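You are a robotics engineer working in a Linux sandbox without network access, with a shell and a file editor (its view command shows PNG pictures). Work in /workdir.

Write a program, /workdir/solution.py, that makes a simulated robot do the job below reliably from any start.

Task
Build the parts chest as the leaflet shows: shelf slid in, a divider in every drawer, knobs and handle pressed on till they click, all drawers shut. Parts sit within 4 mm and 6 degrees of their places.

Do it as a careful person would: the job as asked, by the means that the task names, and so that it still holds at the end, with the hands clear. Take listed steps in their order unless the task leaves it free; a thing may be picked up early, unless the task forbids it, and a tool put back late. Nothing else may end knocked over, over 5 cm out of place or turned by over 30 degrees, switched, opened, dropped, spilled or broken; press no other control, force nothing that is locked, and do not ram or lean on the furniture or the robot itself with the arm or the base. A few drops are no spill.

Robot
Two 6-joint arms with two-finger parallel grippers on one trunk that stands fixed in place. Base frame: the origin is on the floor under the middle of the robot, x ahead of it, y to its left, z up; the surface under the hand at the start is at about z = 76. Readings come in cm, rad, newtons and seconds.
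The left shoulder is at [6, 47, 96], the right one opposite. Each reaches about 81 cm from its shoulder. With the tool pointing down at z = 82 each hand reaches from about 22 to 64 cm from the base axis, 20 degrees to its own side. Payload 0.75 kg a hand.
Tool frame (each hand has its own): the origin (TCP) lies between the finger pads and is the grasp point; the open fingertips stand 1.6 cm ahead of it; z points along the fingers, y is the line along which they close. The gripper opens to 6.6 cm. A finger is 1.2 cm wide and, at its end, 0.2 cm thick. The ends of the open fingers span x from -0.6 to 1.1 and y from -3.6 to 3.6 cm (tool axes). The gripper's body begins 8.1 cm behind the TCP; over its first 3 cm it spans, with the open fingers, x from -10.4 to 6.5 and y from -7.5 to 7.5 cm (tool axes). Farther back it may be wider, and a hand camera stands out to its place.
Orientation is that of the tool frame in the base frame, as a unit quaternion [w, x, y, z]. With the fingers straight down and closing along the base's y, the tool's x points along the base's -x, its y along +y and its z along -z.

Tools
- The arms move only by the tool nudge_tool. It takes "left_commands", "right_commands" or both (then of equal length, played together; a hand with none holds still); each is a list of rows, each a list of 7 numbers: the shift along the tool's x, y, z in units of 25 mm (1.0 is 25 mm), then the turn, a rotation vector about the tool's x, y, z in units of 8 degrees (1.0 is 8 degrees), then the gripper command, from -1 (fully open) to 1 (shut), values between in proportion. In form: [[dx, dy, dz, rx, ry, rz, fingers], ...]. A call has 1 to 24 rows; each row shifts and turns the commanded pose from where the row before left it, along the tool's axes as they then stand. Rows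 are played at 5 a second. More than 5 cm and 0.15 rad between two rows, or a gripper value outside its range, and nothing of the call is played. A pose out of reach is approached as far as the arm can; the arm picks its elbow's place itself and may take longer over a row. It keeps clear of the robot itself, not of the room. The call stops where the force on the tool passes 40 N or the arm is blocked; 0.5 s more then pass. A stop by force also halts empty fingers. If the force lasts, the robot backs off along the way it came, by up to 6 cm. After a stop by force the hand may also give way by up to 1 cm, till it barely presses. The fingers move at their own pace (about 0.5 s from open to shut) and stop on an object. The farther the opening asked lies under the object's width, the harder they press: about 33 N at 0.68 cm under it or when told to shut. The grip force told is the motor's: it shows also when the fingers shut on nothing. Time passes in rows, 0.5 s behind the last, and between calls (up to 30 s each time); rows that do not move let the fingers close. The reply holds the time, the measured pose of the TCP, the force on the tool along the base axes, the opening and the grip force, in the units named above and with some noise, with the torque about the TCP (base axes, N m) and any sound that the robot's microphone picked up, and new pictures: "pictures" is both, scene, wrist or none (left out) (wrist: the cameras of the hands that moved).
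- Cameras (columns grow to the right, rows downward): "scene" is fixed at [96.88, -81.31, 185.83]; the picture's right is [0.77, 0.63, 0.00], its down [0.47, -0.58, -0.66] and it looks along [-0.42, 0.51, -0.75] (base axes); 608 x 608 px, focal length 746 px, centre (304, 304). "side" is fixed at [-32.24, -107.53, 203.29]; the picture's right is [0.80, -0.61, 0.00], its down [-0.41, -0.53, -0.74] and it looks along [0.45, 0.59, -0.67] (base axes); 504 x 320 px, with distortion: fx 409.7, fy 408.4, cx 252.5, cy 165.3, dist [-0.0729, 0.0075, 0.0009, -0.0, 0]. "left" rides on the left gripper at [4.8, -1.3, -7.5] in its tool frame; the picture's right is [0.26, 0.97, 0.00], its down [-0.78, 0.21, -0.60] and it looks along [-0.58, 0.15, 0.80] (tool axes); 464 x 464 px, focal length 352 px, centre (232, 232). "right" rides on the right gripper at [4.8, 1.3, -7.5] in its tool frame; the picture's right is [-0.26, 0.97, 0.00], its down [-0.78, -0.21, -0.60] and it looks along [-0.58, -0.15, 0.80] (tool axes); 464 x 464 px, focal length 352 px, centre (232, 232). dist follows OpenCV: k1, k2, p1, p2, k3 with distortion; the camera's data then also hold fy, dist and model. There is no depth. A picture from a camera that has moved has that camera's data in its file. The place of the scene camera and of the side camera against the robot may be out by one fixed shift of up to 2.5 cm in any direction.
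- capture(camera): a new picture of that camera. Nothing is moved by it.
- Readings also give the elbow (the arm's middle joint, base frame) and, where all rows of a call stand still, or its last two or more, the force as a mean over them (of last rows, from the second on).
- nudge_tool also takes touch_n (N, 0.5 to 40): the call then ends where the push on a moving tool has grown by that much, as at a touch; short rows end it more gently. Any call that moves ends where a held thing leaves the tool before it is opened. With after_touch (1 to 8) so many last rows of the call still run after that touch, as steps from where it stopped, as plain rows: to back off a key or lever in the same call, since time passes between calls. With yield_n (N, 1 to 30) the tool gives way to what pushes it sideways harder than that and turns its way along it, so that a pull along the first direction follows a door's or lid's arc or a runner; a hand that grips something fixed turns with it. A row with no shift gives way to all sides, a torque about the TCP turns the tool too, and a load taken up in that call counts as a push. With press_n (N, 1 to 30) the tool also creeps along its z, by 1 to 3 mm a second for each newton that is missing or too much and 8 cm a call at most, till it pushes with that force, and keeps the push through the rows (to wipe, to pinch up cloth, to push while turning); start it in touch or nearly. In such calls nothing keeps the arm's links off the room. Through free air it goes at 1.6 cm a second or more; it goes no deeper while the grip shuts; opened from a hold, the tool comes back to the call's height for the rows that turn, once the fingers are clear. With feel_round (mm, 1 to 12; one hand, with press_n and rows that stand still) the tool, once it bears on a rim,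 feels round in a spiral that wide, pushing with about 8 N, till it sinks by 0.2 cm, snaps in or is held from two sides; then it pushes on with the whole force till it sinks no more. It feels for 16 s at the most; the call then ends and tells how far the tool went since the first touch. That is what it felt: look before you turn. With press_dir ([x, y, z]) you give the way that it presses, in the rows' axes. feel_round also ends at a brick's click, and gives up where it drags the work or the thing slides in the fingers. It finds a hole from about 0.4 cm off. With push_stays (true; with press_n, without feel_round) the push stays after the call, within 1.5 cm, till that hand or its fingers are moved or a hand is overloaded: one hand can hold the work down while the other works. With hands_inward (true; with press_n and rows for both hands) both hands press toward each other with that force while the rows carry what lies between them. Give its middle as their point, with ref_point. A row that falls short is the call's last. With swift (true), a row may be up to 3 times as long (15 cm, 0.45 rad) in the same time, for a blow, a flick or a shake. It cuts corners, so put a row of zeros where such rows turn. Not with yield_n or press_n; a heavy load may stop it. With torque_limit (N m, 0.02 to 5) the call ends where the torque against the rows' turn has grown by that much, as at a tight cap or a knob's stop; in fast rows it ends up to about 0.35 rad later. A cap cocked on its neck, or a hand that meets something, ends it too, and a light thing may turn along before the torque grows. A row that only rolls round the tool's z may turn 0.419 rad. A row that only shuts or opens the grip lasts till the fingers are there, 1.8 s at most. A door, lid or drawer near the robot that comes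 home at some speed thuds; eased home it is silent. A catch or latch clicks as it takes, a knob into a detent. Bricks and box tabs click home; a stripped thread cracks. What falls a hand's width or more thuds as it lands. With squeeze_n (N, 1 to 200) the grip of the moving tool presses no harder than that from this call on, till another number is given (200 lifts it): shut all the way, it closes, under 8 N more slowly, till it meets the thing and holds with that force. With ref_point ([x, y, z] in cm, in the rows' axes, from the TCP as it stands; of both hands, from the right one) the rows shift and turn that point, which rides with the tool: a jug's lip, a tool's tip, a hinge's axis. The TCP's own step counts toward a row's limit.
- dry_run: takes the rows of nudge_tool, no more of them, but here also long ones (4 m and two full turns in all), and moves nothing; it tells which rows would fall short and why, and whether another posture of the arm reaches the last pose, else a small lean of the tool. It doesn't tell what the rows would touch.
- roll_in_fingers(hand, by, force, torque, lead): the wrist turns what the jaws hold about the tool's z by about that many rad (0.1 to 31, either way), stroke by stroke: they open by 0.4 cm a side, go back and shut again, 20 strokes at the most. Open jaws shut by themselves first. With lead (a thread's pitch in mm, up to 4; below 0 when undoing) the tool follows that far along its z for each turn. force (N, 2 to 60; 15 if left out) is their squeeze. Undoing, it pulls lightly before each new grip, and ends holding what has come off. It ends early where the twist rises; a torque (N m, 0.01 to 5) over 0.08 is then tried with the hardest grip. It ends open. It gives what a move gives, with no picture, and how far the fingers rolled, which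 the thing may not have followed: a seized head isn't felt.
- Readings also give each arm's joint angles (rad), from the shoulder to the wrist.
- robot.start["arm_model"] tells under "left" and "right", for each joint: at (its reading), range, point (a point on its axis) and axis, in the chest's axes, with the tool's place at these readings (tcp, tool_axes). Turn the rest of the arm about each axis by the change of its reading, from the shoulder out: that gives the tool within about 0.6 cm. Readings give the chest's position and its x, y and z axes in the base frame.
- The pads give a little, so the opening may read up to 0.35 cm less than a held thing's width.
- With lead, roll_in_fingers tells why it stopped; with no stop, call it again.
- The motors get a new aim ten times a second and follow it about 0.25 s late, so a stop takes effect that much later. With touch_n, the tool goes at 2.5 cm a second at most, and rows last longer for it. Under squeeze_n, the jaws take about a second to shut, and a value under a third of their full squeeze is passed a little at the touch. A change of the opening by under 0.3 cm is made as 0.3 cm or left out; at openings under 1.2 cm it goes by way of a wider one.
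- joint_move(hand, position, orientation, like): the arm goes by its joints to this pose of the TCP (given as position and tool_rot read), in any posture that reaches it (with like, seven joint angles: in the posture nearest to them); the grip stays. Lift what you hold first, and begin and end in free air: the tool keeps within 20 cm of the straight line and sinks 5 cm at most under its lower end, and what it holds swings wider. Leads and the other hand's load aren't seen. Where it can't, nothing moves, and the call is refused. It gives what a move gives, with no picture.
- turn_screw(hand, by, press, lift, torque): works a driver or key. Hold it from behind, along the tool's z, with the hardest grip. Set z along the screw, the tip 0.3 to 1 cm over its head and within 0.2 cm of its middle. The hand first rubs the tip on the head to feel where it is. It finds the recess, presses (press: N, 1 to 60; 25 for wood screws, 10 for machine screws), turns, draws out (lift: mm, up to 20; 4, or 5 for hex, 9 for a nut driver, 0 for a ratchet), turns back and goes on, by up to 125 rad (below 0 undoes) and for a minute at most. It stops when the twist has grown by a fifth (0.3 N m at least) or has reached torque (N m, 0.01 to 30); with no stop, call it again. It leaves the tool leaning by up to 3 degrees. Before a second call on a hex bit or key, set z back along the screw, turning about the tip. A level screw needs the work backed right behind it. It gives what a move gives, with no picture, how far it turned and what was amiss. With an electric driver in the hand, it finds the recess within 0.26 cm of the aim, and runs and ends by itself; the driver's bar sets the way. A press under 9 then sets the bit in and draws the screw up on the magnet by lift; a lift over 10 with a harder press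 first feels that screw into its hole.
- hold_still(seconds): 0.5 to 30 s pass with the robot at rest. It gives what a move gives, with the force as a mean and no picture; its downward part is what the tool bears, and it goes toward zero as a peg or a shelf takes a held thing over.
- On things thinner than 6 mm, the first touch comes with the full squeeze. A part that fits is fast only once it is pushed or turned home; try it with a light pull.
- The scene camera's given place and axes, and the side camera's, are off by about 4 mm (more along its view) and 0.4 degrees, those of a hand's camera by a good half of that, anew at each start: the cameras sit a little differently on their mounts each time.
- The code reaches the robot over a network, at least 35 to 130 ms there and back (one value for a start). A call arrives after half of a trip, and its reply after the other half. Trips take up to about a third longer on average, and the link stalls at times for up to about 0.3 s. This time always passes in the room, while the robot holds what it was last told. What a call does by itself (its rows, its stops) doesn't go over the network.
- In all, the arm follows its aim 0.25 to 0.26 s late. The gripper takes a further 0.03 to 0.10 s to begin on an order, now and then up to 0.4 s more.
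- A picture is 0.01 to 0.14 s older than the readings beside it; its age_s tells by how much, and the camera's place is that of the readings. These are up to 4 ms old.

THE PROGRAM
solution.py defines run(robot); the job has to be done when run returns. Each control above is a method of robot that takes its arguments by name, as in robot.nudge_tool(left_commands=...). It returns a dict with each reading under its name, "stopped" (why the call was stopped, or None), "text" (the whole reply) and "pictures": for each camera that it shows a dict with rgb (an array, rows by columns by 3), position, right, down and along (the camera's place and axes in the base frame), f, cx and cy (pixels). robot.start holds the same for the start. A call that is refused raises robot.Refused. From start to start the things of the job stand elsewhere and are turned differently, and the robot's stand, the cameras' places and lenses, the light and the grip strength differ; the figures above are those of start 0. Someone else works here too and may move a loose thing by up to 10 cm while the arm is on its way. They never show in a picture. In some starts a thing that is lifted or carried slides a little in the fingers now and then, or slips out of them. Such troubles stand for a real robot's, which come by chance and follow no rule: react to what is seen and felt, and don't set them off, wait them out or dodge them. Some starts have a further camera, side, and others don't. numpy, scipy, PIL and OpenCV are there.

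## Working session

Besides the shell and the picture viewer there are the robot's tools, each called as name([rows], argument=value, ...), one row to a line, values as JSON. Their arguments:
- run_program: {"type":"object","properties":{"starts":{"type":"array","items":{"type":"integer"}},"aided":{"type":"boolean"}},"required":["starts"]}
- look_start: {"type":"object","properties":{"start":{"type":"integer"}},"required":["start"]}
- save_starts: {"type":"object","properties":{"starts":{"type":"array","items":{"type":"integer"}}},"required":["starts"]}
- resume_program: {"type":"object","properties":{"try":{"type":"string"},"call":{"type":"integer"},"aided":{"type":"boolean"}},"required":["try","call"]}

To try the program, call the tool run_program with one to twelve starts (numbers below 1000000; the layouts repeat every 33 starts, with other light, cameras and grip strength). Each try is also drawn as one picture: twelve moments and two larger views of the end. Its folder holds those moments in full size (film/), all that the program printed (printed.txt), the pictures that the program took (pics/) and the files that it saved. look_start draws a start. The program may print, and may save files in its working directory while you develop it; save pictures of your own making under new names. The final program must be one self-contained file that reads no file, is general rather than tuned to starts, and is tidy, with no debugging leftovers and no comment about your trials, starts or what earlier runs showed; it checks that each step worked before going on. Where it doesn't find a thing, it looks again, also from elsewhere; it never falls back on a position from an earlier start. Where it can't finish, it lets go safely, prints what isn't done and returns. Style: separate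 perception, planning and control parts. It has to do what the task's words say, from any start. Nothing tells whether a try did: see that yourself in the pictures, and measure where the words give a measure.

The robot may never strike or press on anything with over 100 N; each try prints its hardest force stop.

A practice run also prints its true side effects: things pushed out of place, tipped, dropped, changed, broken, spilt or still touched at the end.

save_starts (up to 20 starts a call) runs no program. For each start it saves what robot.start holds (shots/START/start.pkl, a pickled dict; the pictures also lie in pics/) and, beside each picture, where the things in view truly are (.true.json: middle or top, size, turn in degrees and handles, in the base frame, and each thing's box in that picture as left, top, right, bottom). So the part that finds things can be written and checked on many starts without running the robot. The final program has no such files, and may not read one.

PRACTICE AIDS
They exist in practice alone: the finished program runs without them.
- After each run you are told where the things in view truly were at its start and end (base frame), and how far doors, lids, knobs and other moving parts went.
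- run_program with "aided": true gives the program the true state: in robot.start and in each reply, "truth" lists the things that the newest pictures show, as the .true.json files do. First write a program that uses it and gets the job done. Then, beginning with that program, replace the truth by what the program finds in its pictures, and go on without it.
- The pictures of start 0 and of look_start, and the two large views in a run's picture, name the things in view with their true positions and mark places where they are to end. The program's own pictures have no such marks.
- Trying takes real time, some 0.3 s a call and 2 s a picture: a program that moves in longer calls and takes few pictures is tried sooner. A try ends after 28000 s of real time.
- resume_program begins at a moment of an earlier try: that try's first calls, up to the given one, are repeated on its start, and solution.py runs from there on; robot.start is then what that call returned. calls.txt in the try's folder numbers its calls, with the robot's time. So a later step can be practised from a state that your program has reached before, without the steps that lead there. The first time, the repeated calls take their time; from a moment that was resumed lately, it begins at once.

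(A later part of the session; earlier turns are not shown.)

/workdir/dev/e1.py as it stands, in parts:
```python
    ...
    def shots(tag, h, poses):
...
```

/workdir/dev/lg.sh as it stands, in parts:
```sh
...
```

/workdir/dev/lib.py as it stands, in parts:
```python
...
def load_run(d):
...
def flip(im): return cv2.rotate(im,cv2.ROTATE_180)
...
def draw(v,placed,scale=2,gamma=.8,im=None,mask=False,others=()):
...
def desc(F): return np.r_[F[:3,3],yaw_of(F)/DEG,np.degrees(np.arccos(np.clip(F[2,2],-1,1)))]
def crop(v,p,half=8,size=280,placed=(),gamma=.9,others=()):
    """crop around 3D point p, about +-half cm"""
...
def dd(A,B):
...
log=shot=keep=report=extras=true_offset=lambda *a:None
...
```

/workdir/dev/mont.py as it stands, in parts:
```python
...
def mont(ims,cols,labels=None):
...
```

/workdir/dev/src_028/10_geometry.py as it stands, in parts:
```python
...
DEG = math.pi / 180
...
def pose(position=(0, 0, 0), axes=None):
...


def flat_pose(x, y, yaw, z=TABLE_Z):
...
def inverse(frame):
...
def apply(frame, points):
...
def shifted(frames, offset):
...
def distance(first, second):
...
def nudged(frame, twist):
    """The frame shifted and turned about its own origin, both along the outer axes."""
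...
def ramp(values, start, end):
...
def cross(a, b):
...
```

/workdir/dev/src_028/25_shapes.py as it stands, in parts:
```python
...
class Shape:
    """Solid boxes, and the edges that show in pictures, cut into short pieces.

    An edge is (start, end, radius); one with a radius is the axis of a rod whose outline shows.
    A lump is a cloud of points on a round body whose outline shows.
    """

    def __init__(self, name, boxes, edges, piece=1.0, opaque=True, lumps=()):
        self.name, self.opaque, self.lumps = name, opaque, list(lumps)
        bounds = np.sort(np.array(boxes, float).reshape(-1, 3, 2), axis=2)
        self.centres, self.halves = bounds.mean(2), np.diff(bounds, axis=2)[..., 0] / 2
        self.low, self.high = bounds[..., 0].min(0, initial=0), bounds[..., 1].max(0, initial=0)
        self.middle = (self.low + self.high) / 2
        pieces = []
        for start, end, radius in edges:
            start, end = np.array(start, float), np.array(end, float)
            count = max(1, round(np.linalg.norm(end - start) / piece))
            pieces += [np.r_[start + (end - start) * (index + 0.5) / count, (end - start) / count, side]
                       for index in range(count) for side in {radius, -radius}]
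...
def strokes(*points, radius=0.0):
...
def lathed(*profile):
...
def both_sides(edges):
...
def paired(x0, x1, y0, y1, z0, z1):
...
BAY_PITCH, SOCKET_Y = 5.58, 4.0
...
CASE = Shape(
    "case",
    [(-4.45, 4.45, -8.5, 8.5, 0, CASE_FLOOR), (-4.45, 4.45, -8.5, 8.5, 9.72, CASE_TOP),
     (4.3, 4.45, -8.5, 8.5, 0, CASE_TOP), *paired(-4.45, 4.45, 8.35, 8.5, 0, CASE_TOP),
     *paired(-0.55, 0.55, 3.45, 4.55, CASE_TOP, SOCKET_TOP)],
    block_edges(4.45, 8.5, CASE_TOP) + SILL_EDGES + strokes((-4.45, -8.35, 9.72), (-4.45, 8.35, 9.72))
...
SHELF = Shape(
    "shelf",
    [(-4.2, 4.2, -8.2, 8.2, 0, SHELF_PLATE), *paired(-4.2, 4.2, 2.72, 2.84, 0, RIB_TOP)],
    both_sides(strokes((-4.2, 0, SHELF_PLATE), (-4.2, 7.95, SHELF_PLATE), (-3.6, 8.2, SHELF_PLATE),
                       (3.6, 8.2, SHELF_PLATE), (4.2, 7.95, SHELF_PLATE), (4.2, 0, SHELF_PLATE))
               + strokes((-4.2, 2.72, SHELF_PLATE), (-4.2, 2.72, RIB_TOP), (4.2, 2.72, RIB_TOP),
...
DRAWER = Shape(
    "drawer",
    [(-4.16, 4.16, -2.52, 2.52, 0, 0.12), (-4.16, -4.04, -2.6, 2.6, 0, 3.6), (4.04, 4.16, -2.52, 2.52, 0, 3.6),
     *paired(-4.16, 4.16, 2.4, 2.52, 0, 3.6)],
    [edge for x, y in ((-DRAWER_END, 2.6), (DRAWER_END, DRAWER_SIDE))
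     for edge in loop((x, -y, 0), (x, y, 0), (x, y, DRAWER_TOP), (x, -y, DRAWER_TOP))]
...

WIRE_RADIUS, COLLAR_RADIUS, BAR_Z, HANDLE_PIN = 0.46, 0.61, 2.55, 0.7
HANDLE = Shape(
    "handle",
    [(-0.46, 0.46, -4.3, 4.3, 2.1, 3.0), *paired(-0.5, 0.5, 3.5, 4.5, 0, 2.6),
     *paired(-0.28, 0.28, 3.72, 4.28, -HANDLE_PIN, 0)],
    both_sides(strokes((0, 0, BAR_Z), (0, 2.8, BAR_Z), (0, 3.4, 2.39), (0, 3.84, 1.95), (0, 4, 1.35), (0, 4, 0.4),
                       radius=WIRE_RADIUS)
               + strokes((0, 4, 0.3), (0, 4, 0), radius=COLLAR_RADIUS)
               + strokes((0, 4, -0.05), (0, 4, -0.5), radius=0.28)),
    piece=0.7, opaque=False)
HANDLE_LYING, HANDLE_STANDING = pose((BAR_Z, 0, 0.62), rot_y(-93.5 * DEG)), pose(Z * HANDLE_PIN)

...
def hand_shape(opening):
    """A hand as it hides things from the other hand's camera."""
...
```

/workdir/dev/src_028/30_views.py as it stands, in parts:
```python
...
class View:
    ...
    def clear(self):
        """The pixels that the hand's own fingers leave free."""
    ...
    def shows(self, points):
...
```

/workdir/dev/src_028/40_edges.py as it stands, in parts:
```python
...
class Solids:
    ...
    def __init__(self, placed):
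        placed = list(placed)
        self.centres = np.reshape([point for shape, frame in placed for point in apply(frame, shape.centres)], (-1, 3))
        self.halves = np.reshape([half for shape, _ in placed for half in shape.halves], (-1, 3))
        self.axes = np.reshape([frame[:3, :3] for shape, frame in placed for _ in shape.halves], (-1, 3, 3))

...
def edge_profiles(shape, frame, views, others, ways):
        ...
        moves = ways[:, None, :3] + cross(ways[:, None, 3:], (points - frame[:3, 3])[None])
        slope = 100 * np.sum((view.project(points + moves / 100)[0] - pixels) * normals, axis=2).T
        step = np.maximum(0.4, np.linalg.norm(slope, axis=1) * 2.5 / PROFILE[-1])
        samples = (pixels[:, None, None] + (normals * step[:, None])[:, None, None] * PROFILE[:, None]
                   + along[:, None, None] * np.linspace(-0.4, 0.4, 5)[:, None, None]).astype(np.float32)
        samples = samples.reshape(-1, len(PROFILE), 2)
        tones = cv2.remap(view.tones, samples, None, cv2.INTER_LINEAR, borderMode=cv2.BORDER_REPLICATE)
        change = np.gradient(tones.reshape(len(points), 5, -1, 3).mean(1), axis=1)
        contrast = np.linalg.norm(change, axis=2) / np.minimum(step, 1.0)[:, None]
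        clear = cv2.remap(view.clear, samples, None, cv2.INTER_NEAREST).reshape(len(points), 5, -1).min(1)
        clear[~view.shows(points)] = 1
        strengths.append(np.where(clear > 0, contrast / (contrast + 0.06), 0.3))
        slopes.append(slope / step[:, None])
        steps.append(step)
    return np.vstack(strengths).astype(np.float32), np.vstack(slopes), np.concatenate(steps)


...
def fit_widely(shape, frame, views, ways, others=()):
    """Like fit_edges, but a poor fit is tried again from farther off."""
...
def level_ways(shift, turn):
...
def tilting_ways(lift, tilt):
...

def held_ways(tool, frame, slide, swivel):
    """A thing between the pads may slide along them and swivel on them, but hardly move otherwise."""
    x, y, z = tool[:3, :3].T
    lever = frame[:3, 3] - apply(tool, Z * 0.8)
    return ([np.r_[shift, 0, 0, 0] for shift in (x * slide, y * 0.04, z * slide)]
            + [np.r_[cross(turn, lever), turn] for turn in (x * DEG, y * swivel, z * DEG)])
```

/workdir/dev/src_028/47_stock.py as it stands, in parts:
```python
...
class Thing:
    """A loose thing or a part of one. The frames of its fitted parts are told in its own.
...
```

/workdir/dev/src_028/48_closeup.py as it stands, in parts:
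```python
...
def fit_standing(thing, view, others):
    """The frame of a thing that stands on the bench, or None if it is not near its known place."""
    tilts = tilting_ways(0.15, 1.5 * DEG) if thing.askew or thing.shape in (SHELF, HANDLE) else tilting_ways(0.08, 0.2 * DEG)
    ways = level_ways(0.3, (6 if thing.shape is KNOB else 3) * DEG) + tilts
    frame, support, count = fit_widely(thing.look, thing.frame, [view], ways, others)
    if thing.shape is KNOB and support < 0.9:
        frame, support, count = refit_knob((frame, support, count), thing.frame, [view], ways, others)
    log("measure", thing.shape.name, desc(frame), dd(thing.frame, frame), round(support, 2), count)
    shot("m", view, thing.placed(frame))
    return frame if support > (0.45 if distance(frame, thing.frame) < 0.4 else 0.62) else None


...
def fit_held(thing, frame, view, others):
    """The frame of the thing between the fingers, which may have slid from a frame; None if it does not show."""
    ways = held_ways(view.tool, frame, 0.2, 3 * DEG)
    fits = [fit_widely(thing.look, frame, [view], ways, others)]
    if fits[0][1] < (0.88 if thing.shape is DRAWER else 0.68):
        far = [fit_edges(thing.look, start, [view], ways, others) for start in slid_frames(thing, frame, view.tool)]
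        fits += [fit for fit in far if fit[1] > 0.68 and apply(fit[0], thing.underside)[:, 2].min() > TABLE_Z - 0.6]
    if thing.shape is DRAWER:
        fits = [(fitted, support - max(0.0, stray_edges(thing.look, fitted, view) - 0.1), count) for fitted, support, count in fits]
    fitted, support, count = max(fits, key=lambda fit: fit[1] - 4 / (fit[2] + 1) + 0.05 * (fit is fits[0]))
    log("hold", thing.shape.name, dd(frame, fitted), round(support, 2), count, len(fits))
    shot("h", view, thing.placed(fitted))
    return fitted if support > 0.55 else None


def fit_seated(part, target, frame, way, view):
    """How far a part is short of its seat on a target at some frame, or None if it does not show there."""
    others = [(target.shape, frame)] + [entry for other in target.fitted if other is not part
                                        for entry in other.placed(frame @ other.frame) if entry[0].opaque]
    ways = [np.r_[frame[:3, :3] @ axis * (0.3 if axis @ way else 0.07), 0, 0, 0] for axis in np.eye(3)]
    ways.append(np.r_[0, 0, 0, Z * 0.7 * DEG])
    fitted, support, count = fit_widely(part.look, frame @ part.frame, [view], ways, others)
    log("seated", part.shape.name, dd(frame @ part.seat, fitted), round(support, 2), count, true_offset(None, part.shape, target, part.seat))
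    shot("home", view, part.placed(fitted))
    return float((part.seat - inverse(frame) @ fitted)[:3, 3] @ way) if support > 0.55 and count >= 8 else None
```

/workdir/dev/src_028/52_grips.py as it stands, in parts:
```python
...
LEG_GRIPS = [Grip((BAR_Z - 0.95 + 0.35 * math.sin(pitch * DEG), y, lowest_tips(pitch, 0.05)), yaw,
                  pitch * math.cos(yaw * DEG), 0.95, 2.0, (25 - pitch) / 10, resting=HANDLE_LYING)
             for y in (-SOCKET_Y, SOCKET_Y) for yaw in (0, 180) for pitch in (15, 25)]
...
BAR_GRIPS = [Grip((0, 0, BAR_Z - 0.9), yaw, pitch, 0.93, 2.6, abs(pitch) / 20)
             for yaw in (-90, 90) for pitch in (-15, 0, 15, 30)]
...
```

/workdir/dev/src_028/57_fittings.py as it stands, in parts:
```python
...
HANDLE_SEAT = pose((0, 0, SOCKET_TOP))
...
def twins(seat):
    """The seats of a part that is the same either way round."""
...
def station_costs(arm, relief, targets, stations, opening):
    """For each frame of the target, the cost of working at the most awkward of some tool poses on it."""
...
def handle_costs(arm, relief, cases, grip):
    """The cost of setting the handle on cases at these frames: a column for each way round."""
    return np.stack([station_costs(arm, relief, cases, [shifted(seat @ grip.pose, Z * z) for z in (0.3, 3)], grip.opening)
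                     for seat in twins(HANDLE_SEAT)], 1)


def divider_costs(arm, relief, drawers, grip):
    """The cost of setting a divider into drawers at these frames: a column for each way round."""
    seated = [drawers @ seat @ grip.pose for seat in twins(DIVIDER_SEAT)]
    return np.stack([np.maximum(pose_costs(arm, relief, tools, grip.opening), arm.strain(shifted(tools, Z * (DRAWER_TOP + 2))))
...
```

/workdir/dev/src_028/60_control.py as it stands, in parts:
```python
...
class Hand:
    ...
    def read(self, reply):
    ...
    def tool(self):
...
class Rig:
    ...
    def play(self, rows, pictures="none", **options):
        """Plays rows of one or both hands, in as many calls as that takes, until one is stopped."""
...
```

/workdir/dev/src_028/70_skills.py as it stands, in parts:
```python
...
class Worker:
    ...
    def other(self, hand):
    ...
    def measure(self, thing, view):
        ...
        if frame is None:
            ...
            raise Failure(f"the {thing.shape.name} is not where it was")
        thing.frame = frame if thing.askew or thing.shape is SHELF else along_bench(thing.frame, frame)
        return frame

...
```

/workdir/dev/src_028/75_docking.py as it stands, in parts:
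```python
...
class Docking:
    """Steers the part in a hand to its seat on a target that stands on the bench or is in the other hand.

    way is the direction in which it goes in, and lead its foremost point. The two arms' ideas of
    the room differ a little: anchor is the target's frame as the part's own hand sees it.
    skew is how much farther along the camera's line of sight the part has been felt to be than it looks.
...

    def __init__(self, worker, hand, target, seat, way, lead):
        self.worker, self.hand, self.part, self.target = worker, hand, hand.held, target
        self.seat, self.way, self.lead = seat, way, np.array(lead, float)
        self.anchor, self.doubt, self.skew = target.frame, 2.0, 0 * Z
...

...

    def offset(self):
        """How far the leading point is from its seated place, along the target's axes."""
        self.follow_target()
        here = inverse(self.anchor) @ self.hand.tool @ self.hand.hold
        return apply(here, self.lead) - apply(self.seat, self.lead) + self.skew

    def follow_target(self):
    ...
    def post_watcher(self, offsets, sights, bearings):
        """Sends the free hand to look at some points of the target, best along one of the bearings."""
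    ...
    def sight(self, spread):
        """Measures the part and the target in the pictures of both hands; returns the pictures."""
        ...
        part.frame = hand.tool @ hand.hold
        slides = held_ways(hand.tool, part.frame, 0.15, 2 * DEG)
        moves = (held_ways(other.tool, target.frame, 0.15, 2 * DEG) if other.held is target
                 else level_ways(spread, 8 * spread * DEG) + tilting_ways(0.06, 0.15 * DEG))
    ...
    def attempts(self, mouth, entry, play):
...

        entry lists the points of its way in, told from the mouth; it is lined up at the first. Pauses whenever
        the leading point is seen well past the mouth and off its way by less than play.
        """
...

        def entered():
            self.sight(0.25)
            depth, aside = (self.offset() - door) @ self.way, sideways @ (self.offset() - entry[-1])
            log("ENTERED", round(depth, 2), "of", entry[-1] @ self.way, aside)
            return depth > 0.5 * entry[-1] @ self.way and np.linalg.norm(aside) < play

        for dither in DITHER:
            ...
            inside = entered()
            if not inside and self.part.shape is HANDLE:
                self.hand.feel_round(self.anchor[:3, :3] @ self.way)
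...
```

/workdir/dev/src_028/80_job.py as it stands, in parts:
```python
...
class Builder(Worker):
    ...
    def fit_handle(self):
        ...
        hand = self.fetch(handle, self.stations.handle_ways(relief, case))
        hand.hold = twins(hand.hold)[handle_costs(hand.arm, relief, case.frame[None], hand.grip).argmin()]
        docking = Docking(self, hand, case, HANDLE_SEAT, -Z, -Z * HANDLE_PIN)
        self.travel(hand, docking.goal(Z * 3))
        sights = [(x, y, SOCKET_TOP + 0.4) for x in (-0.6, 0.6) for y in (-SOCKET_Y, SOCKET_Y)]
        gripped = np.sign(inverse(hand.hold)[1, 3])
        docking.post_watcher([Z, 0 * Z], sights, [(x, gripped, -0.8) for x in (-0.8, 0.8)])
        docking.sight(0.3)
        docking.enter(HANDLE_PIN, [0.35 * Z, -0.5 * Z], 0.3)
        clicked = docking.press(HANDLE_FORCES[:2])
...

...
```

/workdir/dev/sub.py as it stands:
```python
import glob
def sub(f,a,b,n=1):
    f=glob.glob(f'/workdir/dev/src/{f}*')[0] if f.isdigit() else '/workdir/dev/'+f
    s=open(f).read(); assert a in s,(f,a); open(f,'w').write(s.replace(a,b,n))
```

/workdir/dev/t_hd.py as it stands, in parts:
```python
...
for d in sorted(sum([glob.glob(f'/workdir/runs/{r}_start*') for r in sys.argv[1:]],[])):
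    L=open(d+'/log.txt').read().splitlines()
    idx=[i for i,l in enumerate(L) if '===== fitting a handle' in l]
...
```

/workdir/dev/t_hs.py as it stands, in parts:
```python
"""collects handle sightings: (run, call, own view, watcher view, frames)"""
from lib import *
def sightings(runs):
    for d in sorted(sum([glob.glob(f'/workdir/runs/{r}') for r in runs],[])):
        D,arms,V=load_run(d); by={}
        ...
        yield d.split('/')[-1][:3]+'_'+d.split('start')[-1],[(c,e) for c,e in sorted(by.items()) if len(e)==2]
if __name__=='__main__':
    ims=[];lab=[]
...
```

```bash
cd /workdir/dev; grep -n "Solids(\|opaque\|HANDLE\b" src/45* src/47* src/56* | cut -c1-190; cat > ed.py <<'E'
from sub import sub
sub('25','''    A lump is a cloud of points on a round body whose outline shows.
    """

    def __init__(self, name, boxes, edges, piece=1.0, opaque=True, lumps=()):
        self.name, self.opaque, self.lumps = name, opaque, list(lumps)
''','''    A lump is a cloud of points on a round body whose outline shows.
    Boxes that stand for rods hide only what lies behind their cores, which are smaller by the inset.
    """

    def __init__(self, name, boxes, edges, piece=1.0, opaque=True, lumps=(), inset=0.0):
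        self.name, self.opaque, self.lumps, self.inset = name, opaque, list(lumps), inset
''')
sub('25','''WIRE_RADIUS, COLLAR_RADIUS, BAR_Z, HANDLE_PIN = 0.46, 0.61, 2.55, 0.7
HANDLE = Shape(
    "handle",
    [(-0.46, 0.46, -4.3, 4.3, 2.1, 3.0), *paired(-0.5, 0.5, 3.5, 4.5, 0, 2.6),
     *paired(-0.28, 0.28, 3.72, 4.28, -HANDLE_PIN, 0)],
    both_sides(strokes((0, 0, BAR_Z), (0, 2.8, BAR_Z), (0, 3.4, 2.39), (0, 3.84, 1.95), (0, 4, 1.35), (0, 4, 0.4),
                       radius=WIRE_RADIUS)
               + strokes((0, 4, 0.3), (0, 4, 0), radius=COLLAR_RADIUS)
               + strokes((0, 4, -0.05), (0, 4, -0.5), radius=0.28)),
    piece=0.7, opaque=False)
''','''WIRE_RADIUS, BAR_Z, HANDLE_PIN = 0.46, 2.55, 0.7
HANDLE = Shape(
    "handle",
    [(-0.46, 0.46, -3.8, 3.8, 2.1, 3.0), *paired(-0.5, 0.5, 3.5, 4.5, 0, 2.2),
     *paired(-0.28, 0.28, 3.72, 4.28, -HANDLE_PIN, 0)],
    both_sides(strokes((0, 0, BAR_Z), (0, 2.8, BAR_Z), (0, 3.4, 2.39), (0, 3.84, 1.95), (0, 4, 1.35), (0, 4, 0.4),
                       radius=WIRE_RADIUS)),
    piece=0.5, inset=0.13,
    lumps=[lathed(*profile)[:, ::-1] + Y * y for y in (-SOCKET_Y, SOCKET_Y)
           for profile in ([(0, 0.6), (0.2, 0.6), (0.3, 0.5)], [(0, 0.28), (-0.3, 0.28), (-0.56, 0.28), (-0.72, 0.17)])])
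''')
sub('40','[half for shape, _ in placed for half in shape.halves]','[half - shape.inset for shape, _ in placed for half in shape.halves]')
sub('40','''def held_ways(tool, frame, slide, swivel):
    """A thing between the pads may slide along them and swivel on them, but hardly move otherwise."""
    x, y, z = tool[:3, :3].T
    lever = frame[:3, 3] - apply(tool, Z * 0.8)
    return ([np.r_[shift, 0, 0, 0] for shift in (x * slide, y * 0.04, z * slide)]
            + [np.r_[cross(turn, lever), turn] for turn in (x * DEG, y * swivel, z * DEG)])
''','''def held_ways(shape, tool, frame, slide, swivel):
    """A thing between the pads may slide along them and swivel on them. The handle also rolls on the rod that they hold."""
    x, y, z = tool[:3, :3].T
    turns = [x * DEG, y * swivel, z * DEG]
    if shape is HANDLE:
        rod = max(frame[:3, :3].T, key=lambda axis: abs(axis @ x))
        turns = [1.5 * rod * swivel, 2 * y * swivel, cross(rod, y) * DEG]
    lever = frame[:3, 3] - apply(tool, Z * 0.8)
    return ([np.r_[shift, 0, 0, 0] for shift in (x * slide, y * 0.04, z * slide)]
            + [np.r_[cross(turn, lever), turn] for turn in turns])
''')
sub('48','held_ways(view.tool,','held_ways(thing.shape, view.tool,')
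sub('48','''    if fits[0][1] < (0.88 if thing.shape is DRAWER else 0.68):''','''    if fits[0][1] < (0.88 if thing.shape is DRAWER else 0.68) and thing.shape is not HANDLE:''')
sub('48','if support > 0.55 and count >= 8 else None','if support > (0.68 if part.shape is HANDLE else 0.55) and count >= 8 else None')
sub('75','held_ways(hand.tool,','held_ways(part.shape, hand.tool,')
sub('75','held_ways(other.tool,','held_ways(target.shape, other.tool,')
E
python3 ed.py; cat > t_hm.py <<'E'
"""handle measures (m, home, h) with the present model vs logged support"""
from lib import *
import re
G=globals(); R=[]
for d in sorted(sum([glob.glob(f'/workdir/runs/{r}') for r in sys.argv[1:]],[])):
    D,arms,V=load_run(d); L=open(d+'/log.txt').read().splitlines(); out=[]
    for tag,k,pl in D['fits']:
        if tag in('m','home') and pl and pl[0][0]=='handle':
            v=V[tag][k]; F=pl[0][1]; l=[l for l in L if l.startswith(f'[{v.call}]') and ('measure handle' in l or 'seated handle' in l)]
            old=re.findall(r'\] ([\d.]+) (\d+)',l[0])[-1]
            others=[(CASE,F@inverse(HANDLE_SEAT))] if tag=='home' else []
            f,s,c=fit_widely(HANDLE,F,[v],level_ways(.15,1.5*DEG)+tilting_ways(.15,1.5*DEG),others)
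            out.append(f'{tag[0]}{old[0]}>{s:.2f}/{c}'+(f'!{distance(f,F):.1f}' if distance(f,F)>.15 else ''))
    print(d[-3:],' '.join(out).replace('0.','.'))
E
python3 t_hm.py '028_*'
```

```text
src/45_finding.py:147:                    HANDLE: self.handle, KNOB: self.knobs, DIVIDER: self.dividers}
src/45_finding.py:218:            fits += [self.fit(HANDLE, flat @ stance, level_ways(0.25, 4 * DEG), 6) for flat, _ in found]
src/47_stock.py:6:         DIVIDER: 6, DRAWER: 6, SHELF: 1, REST: 1, KNOB: 6, HANDLE: 1}
src/47_stock.py:7:PARTS = (CASE, SHELF, DIVIDER, KNOB, DRAWER, HANDLE)
src/47_stock.py:30:            whole = whole.joined(part.look, part.frame[:3, 3], part.home and part.shape not in (DRAWER, HANDLE))
157 m.93>.98/45 m.8>.88/34 h.89>.97/68!.2
158 m.73>.73/80!.2 m.77>.81/63!.3 m.59>.69/84!.4 m.77>.83/88!.3 m.8>.85/88 h.81>.92/72
159 m.78>.78/87 m.69>.83/85 m.77>.74/88!.3 m.74>.84/51!.5 m.74>.79/35!.4 h.55>.68/64 h.55>.70/72!.2 h.6>.70/72 h.57>.70/70 h.54>.70/71 h.57>.68/72!.3 h.51>.55/64!.2 h.43>.57/63!.2 h.46>.66/63!.2
160 m.78>.83/75!.3 m.81>.92/69!.3 m.42>.73/44!.4 m.72>.68/55 m.65>.82/66!.4 m.67>.76/59!.4 m.69>.77/73 m.73>.70/45
161 m.92>.87/63 m.9>.75/53!.3 m.8>.79/56!.2 m.81>.82/24 m.71>.69/45!.2 h.89>.95/41
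163 m.23>.18/64!.3 m.84>.91/74!.4 m.88>.91/76 m.82>.85/77!.4 m.79>.74/53!.2 m.72>.79/48!.2
164 m.82>.81/39!.2 m.79>.79/41 m.74>.82/35 m.76>.85/36!.5 m.65>.84/38!.6 h.75>.85/67
166 m.67>.69/88!.2 m.79>.79/86!.2 h.86>.91/67
170 m.69>.71/76!.3 m.79>.74/44!.2 m.71>.79/60!.4 m.73>.73/58 m.72>.74/46!.4 h.82>.93/69
181 m.79>.85/75!.4 m.79>.74/70!.3 m.76>.80/61 m.91>.84/54 m.75>.81/45!.5
183 m.81>.89/58 m.92>.86/60!.2 h.91>.96/73
186 m.89>.92/72!.2 m.78>.82/65!.3
```

```bash
cd /workdir/dev; cat > t.py <<'E'
from lib import *
ims=[];lab=[]
for s,picks in ((158,(0,2,3)),(159,(2,3)),(160,(2,4)),(163,(0,1)),(164,(3,4)),(181,(4,))):
    d=f'/workdir/runs/028_start{s}'; D,arms,V=load_run(d); M=[(V[t][k],pl[0][1]) for t,k,pl in D['fits'] if t=='m' and pl and pl[0][0]=='handle']
    for i in picks:
        v,F=M[i]; f,su,c=fit_widely(HANDLE,F,[v],level_ways(.15,1.5*DEG)+tilting_ways(.15,1.5*DEG),[])
        print(s,v.call,desc(F),(f[:3,3]-F[:3,3]).round(2),dd(F,f)[3:].round(1))
        ims.append(crop(v,apply(f,Z*1.2),5.5,300,[(HANDLE,f)],.8)); lab.append(f'{s} {v.call} {su:.2f}')
cv2.imwrite('/workdir/v/a.png',mont(ims,4,lab))
E
python3 t.py
```

```text
158 1219 [ 41.17 -14.69  76.47 -11.32  93.34] [-0.04  0.02 -0.15] [0.  1.4 0.9]
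158 1243 [ 43.55 -28.95  76.6   81.39  93.17] [-0.05  0.04 -0.44] [-0.5  0.2  1.6]
158 1606 [ 43.72 -28.93  76.54  92.88  93.36] [0.21 0.08 0.17] [-0.3 -1.   0.8]
159 1417 [  42.08   10.66   76.52 -116.95   93.47] [ 0.2  -0.07  0.15] [ 0.3  0.1 -1.1]
159 1419 [  42.02   10.6    76.86 -105.35   93.54] [ 0.25  0.01 -0.47] [-0.6  1.1 -0.6]
160 143 [40.71 -0.86 76.62 95.14 93.47] [-0.05 -0.34  0.14] [ 1.6 -2.1  0.7]
160 176 [ 40.46  -0.92  76.6  101.64  93.41] [ 0.19 -0.27  0.09] [-2.1 -1.6  1.9]
163 1300 [  49.73   -3.9    76.89 -178.04   93.44] [ 0.46 -0.71  0.14] [ 4.4  0.9 -1.5]
163 1795 [  53.9    -8.17   76.71 -147.17   93.34] [0.34 0.2  0.06] [0.4 0.9 1.6]
164 1611 [44.3  43.71 76.47 54.52 93.67] [ 0.38 -0.2   0.28] [-1.8 -0.2  0.1]
164 1613 [45.14 43.27 76.34 60.56 93.36] [-0.4   0.33  0.36] [-1.8  0.8  0.4]
181 1679 [ 56.78  31.84  76.53 119.15  94.08] [0.33 0.1  0.31] [ 1.2  0.2 -0.4]
```

View /workdir/v/a.png

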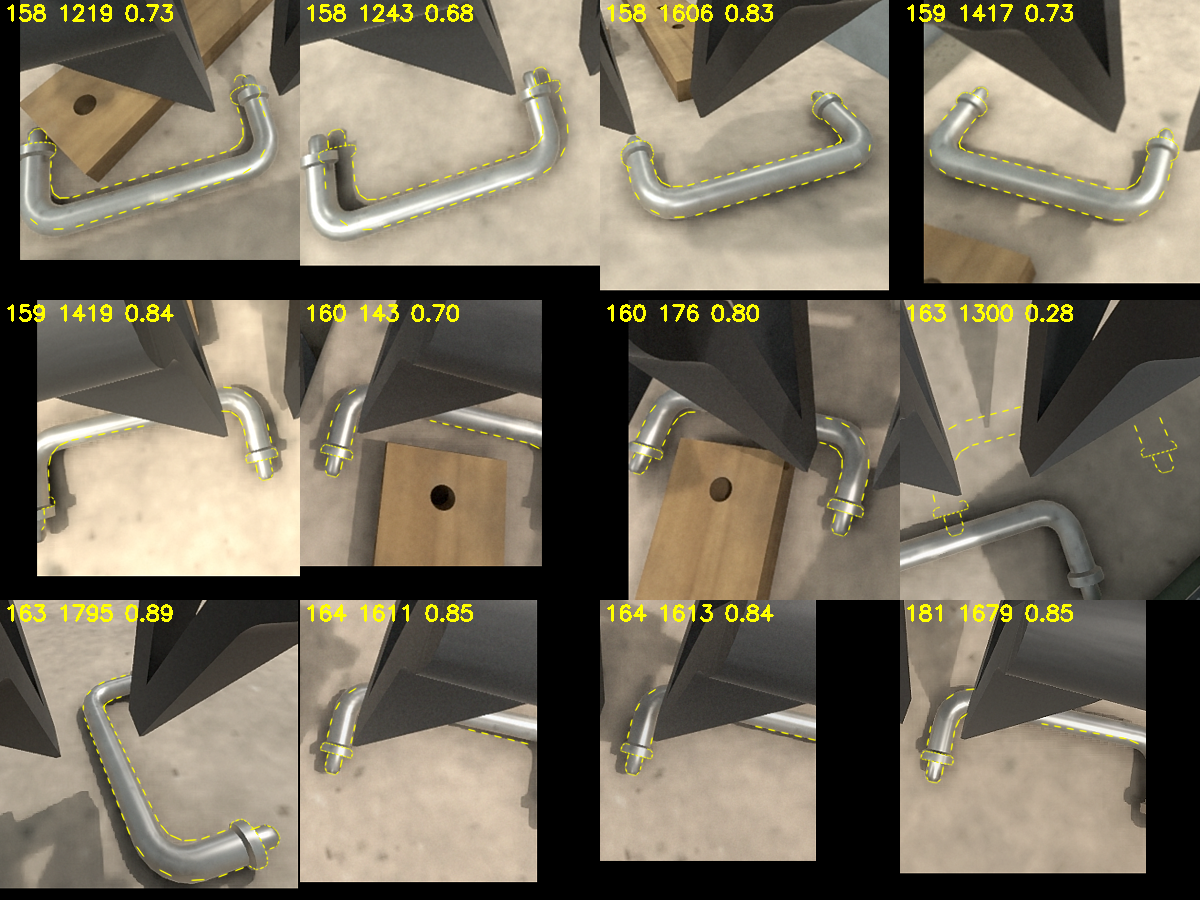

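```bash
cd /workdir/dev; cat > t.py <<'E'
from lib import *
import lib,re
P=[]
for d in sorted(glob.glob('/workdir/runs/02[578]_start*')):
    D,arms,V=load_run(d); M=[(V[t][k],pl[0][1]) for t,k,pl in D['fits'] if t=='m' and pl and pl[0][0]=='handle']
    for (a,F),(b,G) in zip(M,M[1:]):
        if b.call-a.call<6 and abs(F[2,2])<.3: P.append((d[-3:],a,b,F,G))
print(len(P))
def level(F):
    y=F[:3,1]; L=flat_pose(0,0,math.atan2(y[1],y[0])-math.pi/2)@HANDLE_LYING; L[:2,3]=F[:2,3]; return L
for W in [(1,1,1),(.5,1.5,1.5),(.3,1.5,1),(.3,2.5,1),(.15,2,1)]:
    E=[];S=[];rng=np.random.default_rng(1)
    for n,a,b,F,G in P:
        fits=[]
        for v,H in ((a,F),(b,G)):
            if not hasattr(v,'t0'): v.t0=v.tones
            v.tones=(v.t0*W).astype(np.float32)
            f,s,c=fit_widely(HANDLE,nudged(level(H),rng.normal(size=6)*(.2,.2,0,0,0,.03)),[v],level_ways(.3,3*DEG)+tilting_ways(.08,.2*DEG),[]); fits.append(f); S.append(s)
        E.append(np.linalg.norm(apply(fits[0],[(0,4,1),(0,-4,1)])-apply(fits[1],[(0,4,1),(0,-4,1)]),axis=1).max())
    print(W,np.percentile(E,[50,75,90,100]),np.percentile(S,[0,10,50]),[P[i][0]+'@'+str(P[i][1].call) for i in np.argsort(E)[-4:]])
E
python3 t.py
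```

```text
53
(1, 1, 1) [0.3  0.39 0.5  0.63] [0.56 0.7  0.8 ] ['109@44', '161@1650', '164@151', '163@1820']
(0.5, 1.5, 1.5) [0.16 0.33 0.39 0.51] [0.67 0.74 0.82] ['112@1507', '161@1650', '151@1804', '164@151']
(0.3, 1.5, 1) [0.13 0.32 0.37 1.  ] [0.62 0.75 0.82] ['161@1650', '107@943', '157@1559', '112@1507']
(0.3, 2.5, 1) [0.19 0.34 0.4  0.54] [0.71 0.79 0.86] ['170@1468', '161@1650', '164@1611', '157@1559']
(0.15, 2, 1) [0.18 0.33 0.34 0.78] [0.7  0.77 0.84] ['181@458', '112@1507', '156@1483', '157@1559']
```

```bash
cd /workdir/dev; cat > ed.py <<'E'
from sub import sub
sub('25','''which are smaller by the inset.
''','''which are smaller by the inset.
    The emphasis tells how much a change of lightness, of warmth and of greenness counts as an edge.
''')
sub('25','''lumps=(), inset=0.0):
        self.name, self.opaque, self.lumps, self.inset = name, opaque, list(lumps), inset
''','''lumps=(), inset=0.0, emphasis=(1, 1, 1)):
        self.name, self.opaque, self.lumps, self.inset, self.emphasis = name, opaque, list(lumps), inset, emphasis
''')
sub('25','piece=0.5, inset=0.13,','piece=0.5, inset=0.13, emphasis=(0.5, 2, 1.3),')
sub('40','np.linalg.norm(change, axis=2) /','np.linalg.norm(change * shape.emphasis, axis=2) /')
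sub('48','thing.shape in (SHELF, HANDLE)','thing.shape is SHELF')
sub('48','(0.68 if part.shape is HANDLE','(0.78 if part.shape is HANDLE')
E
python3 ed.py; cat > t_hr.py <<'E'
"""replays handle dockings through Docking.sight"""
from t_hs import *
import types,re,lib
NS=types.SimpleNamespace; Q=[]
lib.report=lambda *a:None; lib.shot=lambda *a:None; lib.log=lambda *a:Q.append(a)
def replay(name,S,most=7):
    c,e=S[0]; (vo,po),(vw,pw)=e['o'],e['w']
    case,part=Thing(CASE),Thing(HANDLE); case.frame=pw[0][1]
    for s,F in pw[1:-1]:
        if s in (SHELF,DRAWER): t=Thing(s); t.frame=inverse(case.frame)@F; t.home=True; case.fitted.append(t)
    hand=NS(arm=vo.arm,held=part,tool=vo.tool,hold=inverse(vo.tool)@po[-1][1],opening=vo.opening); other=NS(arm=vw.arm,held=None,tool=vw.tool,opening=6.6)
    w=NS(other=lambda h:other,rig=NS(),measure_hold=lambda *a:None)
    w.blockers=lambda view,*wo:[(hand_shape(round(h.opening,1)),h.tool) for h in (hand,other) if h.arm is not view.arm]
    seat=twins(HANDLE_SEAT)[int((inverse(po[0][1])@po[-1][1])[0,0]<0)]
    d=Docking(w,hand,case,seat,-Z,-Z*HANDLE_PIN); d.watched=True; d.anchor=po[0][1]
    L=open('/workdir/runs/'+name.replace('_','_start')+'/log.txt').read(); out=[]; shots=[]
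    for k,(c,e) in enumerate(S[:most]):
        hand.tool,other.tool=e['o'][0].tool,e['w'][0].tool; w.rig.look=lambda *h:[e['o'][0],e['w'][0]]; Q.clear()
        try: d.sight(.3 if k==0 else .25); bad=''
        except Failure as f: bad='!F'
        G=inverse(d.anchor)@part.frame; P=apply(G,[(0,-4,-.7),(0,4,-.7)])-apply(seat,[(0,-4,-.7),(0,4,-.7)])
        g=int(inverse(hand.hold)[1,3]>0); en=re.search(rf'\[{c}\] ENTERED (\S+)',L); q=[f'{a[4]:.2f}' for a in Q if a[0]=='  sighting' and a[1]=='handle']
        if en or k==2 or bad: out.append(f'g{P[g,0]:.2f} f{P[1-g,0]:.2f} y{P[0,1]:.2f} z{P[g,2]:.1f},{P[1-g,2]:.1f} q{"/".join(q)}{bad}'.replace('0.','.')+(f' E{en[1]}' if en else ''))
        shots.append((e['w'][0],case.frame@G,e['o'][0],part.frame))
        if en and len(out)>2: break
    print(name,' | '.join(out)); return shots
if __name__=='__main__':
    if os.environ.get('EM'): HANDLE.emphasis=eval(os.environ['EM'])
    for name,S in sightings(sys.argv[1:]):
        if len(S)>=3: replay(name,S)
E
python3 t_hr.py '028_*' '027_*'
```

```text
027_133 g.08 f-.00 y.02 z1.4,1.5 q.79/.91 | g.22 f.19 y-.21 z.8,.8 q.79/.86 E-0.1 | g.18 f.31 y-.01 z.2,.2 q.73/.87 E0.47
027_139 g-.02 f.03 y-.01 z1.5,1.5 q.90/.88 | g.07 f.03 y.02 z.3,.3 q.94/.94 E0.31
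027_144 g.07 f.05 y.02 z1.5,1.4 q.78/.90 | g.02 f.03 y.00 z.3,.2 q.76/.95 E0.44
027_151 g-.02 f-.08 y.02 z1.4,1.4 q.94/.92 | g.06 f.06 y.03 z.1,.1 q.88/.96 E0.49
027_154 g.03 f.06 y-.01 z1.4,1.5 q.85/.89 | g.01 f.04 y.01 z.2,.2 q.78/.94 E0.42
027_156 g-.09 f.00 y-.01 z1.4,1.4 q.81/.84 | g-.04 f.00 y.02 z.4,.6 q.65/.85 E0.29
028_157 g.04 f.07 y-.04 z1.4,1.6 q.89/.83 | g.03 f.05 y-.03 z.3,.5 q.89/.89 E0.4
028_158 g.04 f.18 y-.36 z1.6,1.5 q.88/.92 | g.05 f.12 y.05 z.7,.7 q.88/.92 E-0.06 | g.03 f-.05 y.04 z.1,.3 q.83/.92 E0.47
028_159 g.44 f.23 y.08 z1.3,1.6 q.88/.77 | g.30 f.12 y.15 z.7,1.1 q.89/.75 E-0.18 | g-.46 f-2.18 y.16 z.2,.2 q.75/.69 E0.86
028_160 g-.09 f-.02 y-.05 z1.5,1.6 q.82/.86 | g.00 f.06 y-.09 z.7,.6 q.82/.93 E0.04 | g-.07 f-.03 y.08 z.1,.1 q.54/.85 E0.56
028_161 g-.00 f.03 y.05 z1.4,1.5 q.78/.87 | g.06 f.10 y.00 z.4,.6 q.72/.86 E0.23 | g-.06 f.18 y.04 z.1,.3 q.70/.85 E0.52
028_163 g.17 f.15 y-.00 z1.4,1.4 q.85/.84 | g.37 f.34 y-.11 z.7,.7 q.89/.96 E-0.25 | g.16 f.45 y.09 z.1,.5 q.73/.93 E0.16
028_164 g-.02 f-.02 y.00 z1.5,1.5 q.85/.89 | g.07 f.06 y-.11 z.7,.8 q.85/.83 E-0.04 | g-.17 f.03 y-.12 z.5,.4 q.70/.85 E0.47
028_166 g-.11 f.04 y.16 z1.4,1.3 q.84/.95 | g-.13 f.05 y-.16 z.3,.3 q.79/.98 E0.33
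028_170 g-.07 f-.53 y.03 z1.3,1.5 q.90/.91 | g.03 f-.06 y-.00 z.6,.8 q.88/.83 E0.03 | g-.09 f.07 y.01 z.0,.2 q.72/.90 E0.54
028_181 g-.47 f-.24 y.31 z1.3,1.4 q.89/.85 | g-.36 f-.18 y.14 z.8,1.0 q.86/.85 E-0.29 | g-.13 f-1.71 y.07 z.4,1.0 q.72/.96 E0.05
028_183 g-.51 f-.34 y1.12 z1.1,1.2 q.88/.90 | g-.49 f-.35 y1.17 z.4,.6 q.91/.93 E-0.19 | g-.09 f1.11 y1.06 z.5,.8 q.87/.92 E-0.11
028_186 g.10 f.09 y-.13 z1.6,1.7 q.94/.90 | g.12 f.13 y-.04 z.6,.7 q.89/.91 E0.01 | g.08 f.07 y.04 z.1,.1 q.65/.88 E0.6
```

```bash
cd /workdir/dev; cat > t.py <<'E'
from t_hr import *
ims=[];lab=[]
for name,S in sightings(['028_start183']):
    sh=replay(name,S,4)
    for k,(w,F,o,G) in enumerate(sh):
        ims.append(crop(w,apply(F,Z*.5),5.5,300,[(HANDLE,F),S[k][1]['w'][1][0]],.8)); lab.append(f'w{w.call}')
        ims.append(cv2.resize(flip(draw(o,[(HANDLE,G),S[k][1]['o'][1][0]],1,.7)),(300,300),interpolation=cv2.INTER_AREA)); lab.append(f'o{w.call}')
cv2.imwrite('/workdir/v/a.png',mont(ims[::2]+ims[1::2],4,lab[::2]+lab[1::2]))
for a in Q: print(*a)
E
python3 t.py;  W=130 ./lg.sh 028_start183 1557 1570 3 | head -24
```

```text
028_183 g-.11 f-.02 y.42 z1.3,1.4 q.91/.91 | g-.11 f-.03 y.52 z.6,.7 q.89/.87 E-0.19
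  sighting handle left [-0.02 -0.04 -0.05 -0.12  1.48  0.08] 0.89 31
  sighting case left [ 0.36  0.12 -0.06  0.08 -0.09  0.85] 0.6 28
  sighting handle right [ 0.05  0.04 -0.04 -0.27 -1.11  0.43] 0.87 70
  sighting case right [-0.    0.   -0.02  0.01  0.13 -0.09] 0.89 73
  trust [0.73 0.03 0.68 0.92] 1.0
1558 sighting handle left [0.07 -0.05 -0.03 -0.2 0.4 -0.49] 0.9 16
1558 sighting case left [1.39 0 -1.3 1.18 -4.18 0.47] 0.64 28
1558 sighting handle right [0.1 0.2 0.21 -0.53 -0.14 -2.29] 0.94 37
1558 sighting case right [-0.05 0.17 0.08 -0.03 0.11 0.05] 0.95 81
1558 trust [0.97 0.02 0.98 0.94] 11.7
1558 SIGHT handle lead [-0.02 -0.23 3.37] rot [-0.82 0.06 -2.35] ERR
1559 sighting handle left [-0.24 0 0.19 -0.78 1.08 -0.38] 0.9 17
1559 sighting case left [-0.38 1.02 0.19 0.08 0.5 -0.84] 0.73 19
1559 sighting handle right [-0.03 0.07 -0.02 -0.19 -0.46 -0.15] 0.93 38
1559 sighting case right [0 -0.02 0.02 -0.01 0.07 -0.09] 0.96 81
1559 trust [0.96 0.31 0.93 0.94] 10.4
1559 SIGHT handle lead [0.1 -0.47 3.41] rot [-1.23 -0.23 -1.84] ERR
1564 steer [0.03 0.02 0]
1565 sighting handle left [-0.02 -0.05 -0.06 -0.02 1.81 -0.85] 0.92 18
1565 sighting case left [0 0.12 -0.05 0.03 0.01 -0.27] 0.61 24
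1565 sighting handle right [0.02 0.04 -0.02 -0.44 -1.12 0.02] 0.95 38
1565 sighting case right [-0.03 -0.01 0.03 -0.01 0.08 0.04] 0.93 75
1565 trust [0.85 0.94 0.88 0.94] 2.3
1565 SIGHT handle lead [0.13 -0.1 1.59] rot [-0.08 -1.01 -0.08] ERR
1568 steer [0.02 -0.02 0.03]
1570 sighting handle left [0.15 -0.03 -0.15 -0.02 -0.21 -0.27] 0.91 18
1570 sighting case left [0.11 -0.16 0.07 -0.08 0.16 -2.06] 0.62 18
1570 sighting handle right [0.02 0.04 -0.01 -0.23 -0.76 0.19] 0.96 37
1570 sighting case right [0.02 -0.04 0.02 -0.01 0.08 -0.01] 0.9 68
```

View /workdir/v/a.png

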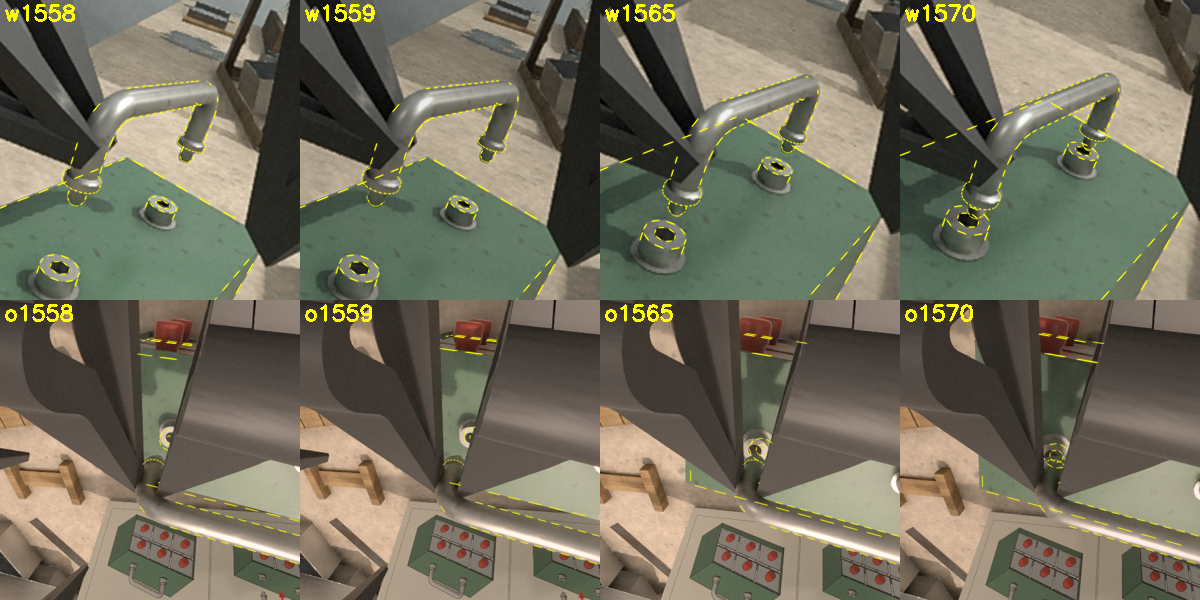

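```bash
cd /workdir/dev; cat > ed.py <<'E'
from sub import sub
sub('52','''0.95, 2.0, (25 - pitch) / 10, resting=HANDLE_LYING)''','''0.95, 2.0, (25 - pitch) / 10, resting=HANDLE_LYING)''')
sub('57','''    """The cost of setting the handle on cases at these frames: a column for each way round."""
    return np.stack([station_costs(arm, relief, cases, [shifted(seat @ grip.pose, Z * z) for z in (0.3, 3)], grip.opening)
                     for seat in twins(HANDLE_SEAT)], 1)
''','''    """The cost of setting the handle on cases at these frames: a column for each way round.

    Best the hand's own camera is low enough to see the pin, and the other hand's has the free leg before it.
    """
    return np.stack([station_costs(arm, relief, cases, [shifted(tool, Z * z) for z in (0.3, 3)], grip.opening)
                     + 12 * ramp(arm.sign * cases[:, 1, :3] @ tool[:3, 3], -0.5, -3) + 5 * (tool[2, 0] > 0.5)
                     for tool in (seat @ grip.pose for seat in twins(HANDLE_SEAT))], 1)
''')
sub('80','''        hand.hold = twins(hand.hold)[handle_costs(hand.arm, relief, case.frame[None], hand.grip).argmin()]
        docking = Docking(self, hand, case, HANDLE_SEAT, -Z, -Z * HANDLE_PIN)
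''','''        seat = twins(HANDLE_SEAT)[handle_costs(hand.arm, relief, case.frame[None], hand.grip).argmin()]
        docking = Docking(self, hand, case, seat, -Z, *[(0, y, -HANDLE_PIN) for y in (-SOCKET_Y, SOCKET_Y)])
''')
sub('80','''        gripped = np.sign(inverse(hand.hold)[1, 3])
        docking.post_watcher([Z, 0 * Z], sights, [(x, gripped, -0.8) for x in (-0.8, 0.8)])''','''        gripped = np.sign((seat @ inverse(hand.hold))[1, 3])
        docking.post_watcher([Z, 0 * Z], sights, [(x, gripped, -0.65) for x in (-0.5, 0.5)])''')
sub('80','[0.35 * Z, -0.5 * Z], 0.3)','[0.35 * Z, -0.5 * Z], 0.35)')
sub('75','''    way is the direction in which it goes in, and lead its foremost point. The two arms' ideas of
    the room differ a little: anchor is the target's frame as the part's own hand sees it.''','''    way is the direction in which it goes in, tips are its foremost points and lead is their middle. The two
    arms' ideas of the room differ a little: anchor is the target's frame as the part's own hand sees it.''')
sub('75','seat, way, lead):','seat, way, *tips):')
sub('75','self.seat, self.way, self.lead = seat, way, np.array(lead, float)','self.seat, self.way, self.tips, self.lead = seat, way, np.array(tips, float), np.mean(tips, axis=0)')
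sub('75','''    def offset(self):
        """How far the leading point is from its seated place, along the target's axes."""
        self.follow_target()
        here = inverse(self.anchor) @ self.hand.tool @ self.hand.hold
        return apply(here, self.lead) - apply(self.seat, self.lead) + self.skew
''','''    def tip_offsets(self):
        """How far the tips are from their seated places, along the target's axes."""
        self.follow_target()
        here = inverse(self.anchor) @ self.hand.tool @ self.hand.hold
        return apply(here, self.tips) - apply(self.seat, self.tips) + self.skew

    def offset(self):
        return self.tip_offsets().mean(0)
''')
sub('75','''        the leading point is seen well past the mouth and off its way by less than play.''','''        the leading point is seen well past the mouth and the tips are off their way by less than play.''')
sub('75','''        def entered():
            self.sight(0.25)
            depth, aside = (self.offset() - door) @ self.way, sideways @ (self.offset() - entry[-1])
            log("ENTERED", round(depth, 2), "of", entry[-1] @ self.way, aside)
            return depth > 0.5 * entry[-1] @ self.way and np.linalg.norm(aside) < play
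''','''        def astray():
            return np.linalg.norm((self.tip_offsets() - entry[-1]) @ sideways.T, axis=1).max()

        def entered():
            self.sight(0.25)
            depth = (self.offset() - door) @ self.way
            log("ENTERED", round(depth, 2), "of", entry[-1] @ self.way, ((self.tip_offsets() - entry[-1]) @ sideways.T).ravel())
            return depth > 0.5 * entry[-1] @ self.way and astray() < play
''')
sub('75','if not inside and self.part.shape is HANDLE:','if not inside and self.part.shape is HANDLE and astray() < play:')
E
python3 ed.py; python3 - <<'E'
import sys; sys.path.insert(0,'/workdir/dev')
from lib import *
for g in LEG_GRIPS+BAR_GRIPS[:2]: print(g.tips[1],g.yaw,g.pitch,g.pose[:3,3].round(1),g.pose[:3,0].round(2),g.pose[:3,2].round(2))
E
grep -n "def ramp" -A3 src/10*
```

```text
-4.0 0 15.0 [ 1.2 -4.   0.8] [-0.2   0.    0.98] [-0.98  0.   -0.2 ]
-4.0 0 25.0 [ 1.3 -4.   1. ] [-0.37  0.    0.93] [-0.93  0.   -0.37]
-4.0 180 -15.0 [ 1.1 -4.   1.6] [ 0.2  -0.   -0.98] [-0.98 -0.   -0.2 ]
-4.0 180 -25.0 [ 1.  -4.   1.8] [ 0.37 -0.   -0.93] [-0.93 -0.   -0.37]
4.0 0 15.0 [1.2 4.  0.8] [-0.2   0.    0.98] [-0.98  0.   -0.2 ]
4.0 0 25.0 [1.3 4.  1. ] [-0.37  0.    0.93] [-0.93  0.   -0.37]
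4.0 180 -15.0 [1.1 4.  1.6] [ 0.2  -0.   -0.98] [-0.98 -0.   -0.2 ]
4.0 180 -25.0 [1.  4.  1.8] [ 0.37 -0.   -0.93] [-0.93 -0.   -0.37]
0.0 -90 -15 [ 0.  -0.8  3.1] [-0.    0.97  0.26] [-0.    0.26 -0.97]
0.0 -90 0 [ 0.  -0.4  3.2] [-0.  1.  0.] [ 0.  0. -1.]
114:def ramp(values, start, end):
115-    return np.clip((values - start) / (end - start), 0, 1)
116-
117-
```

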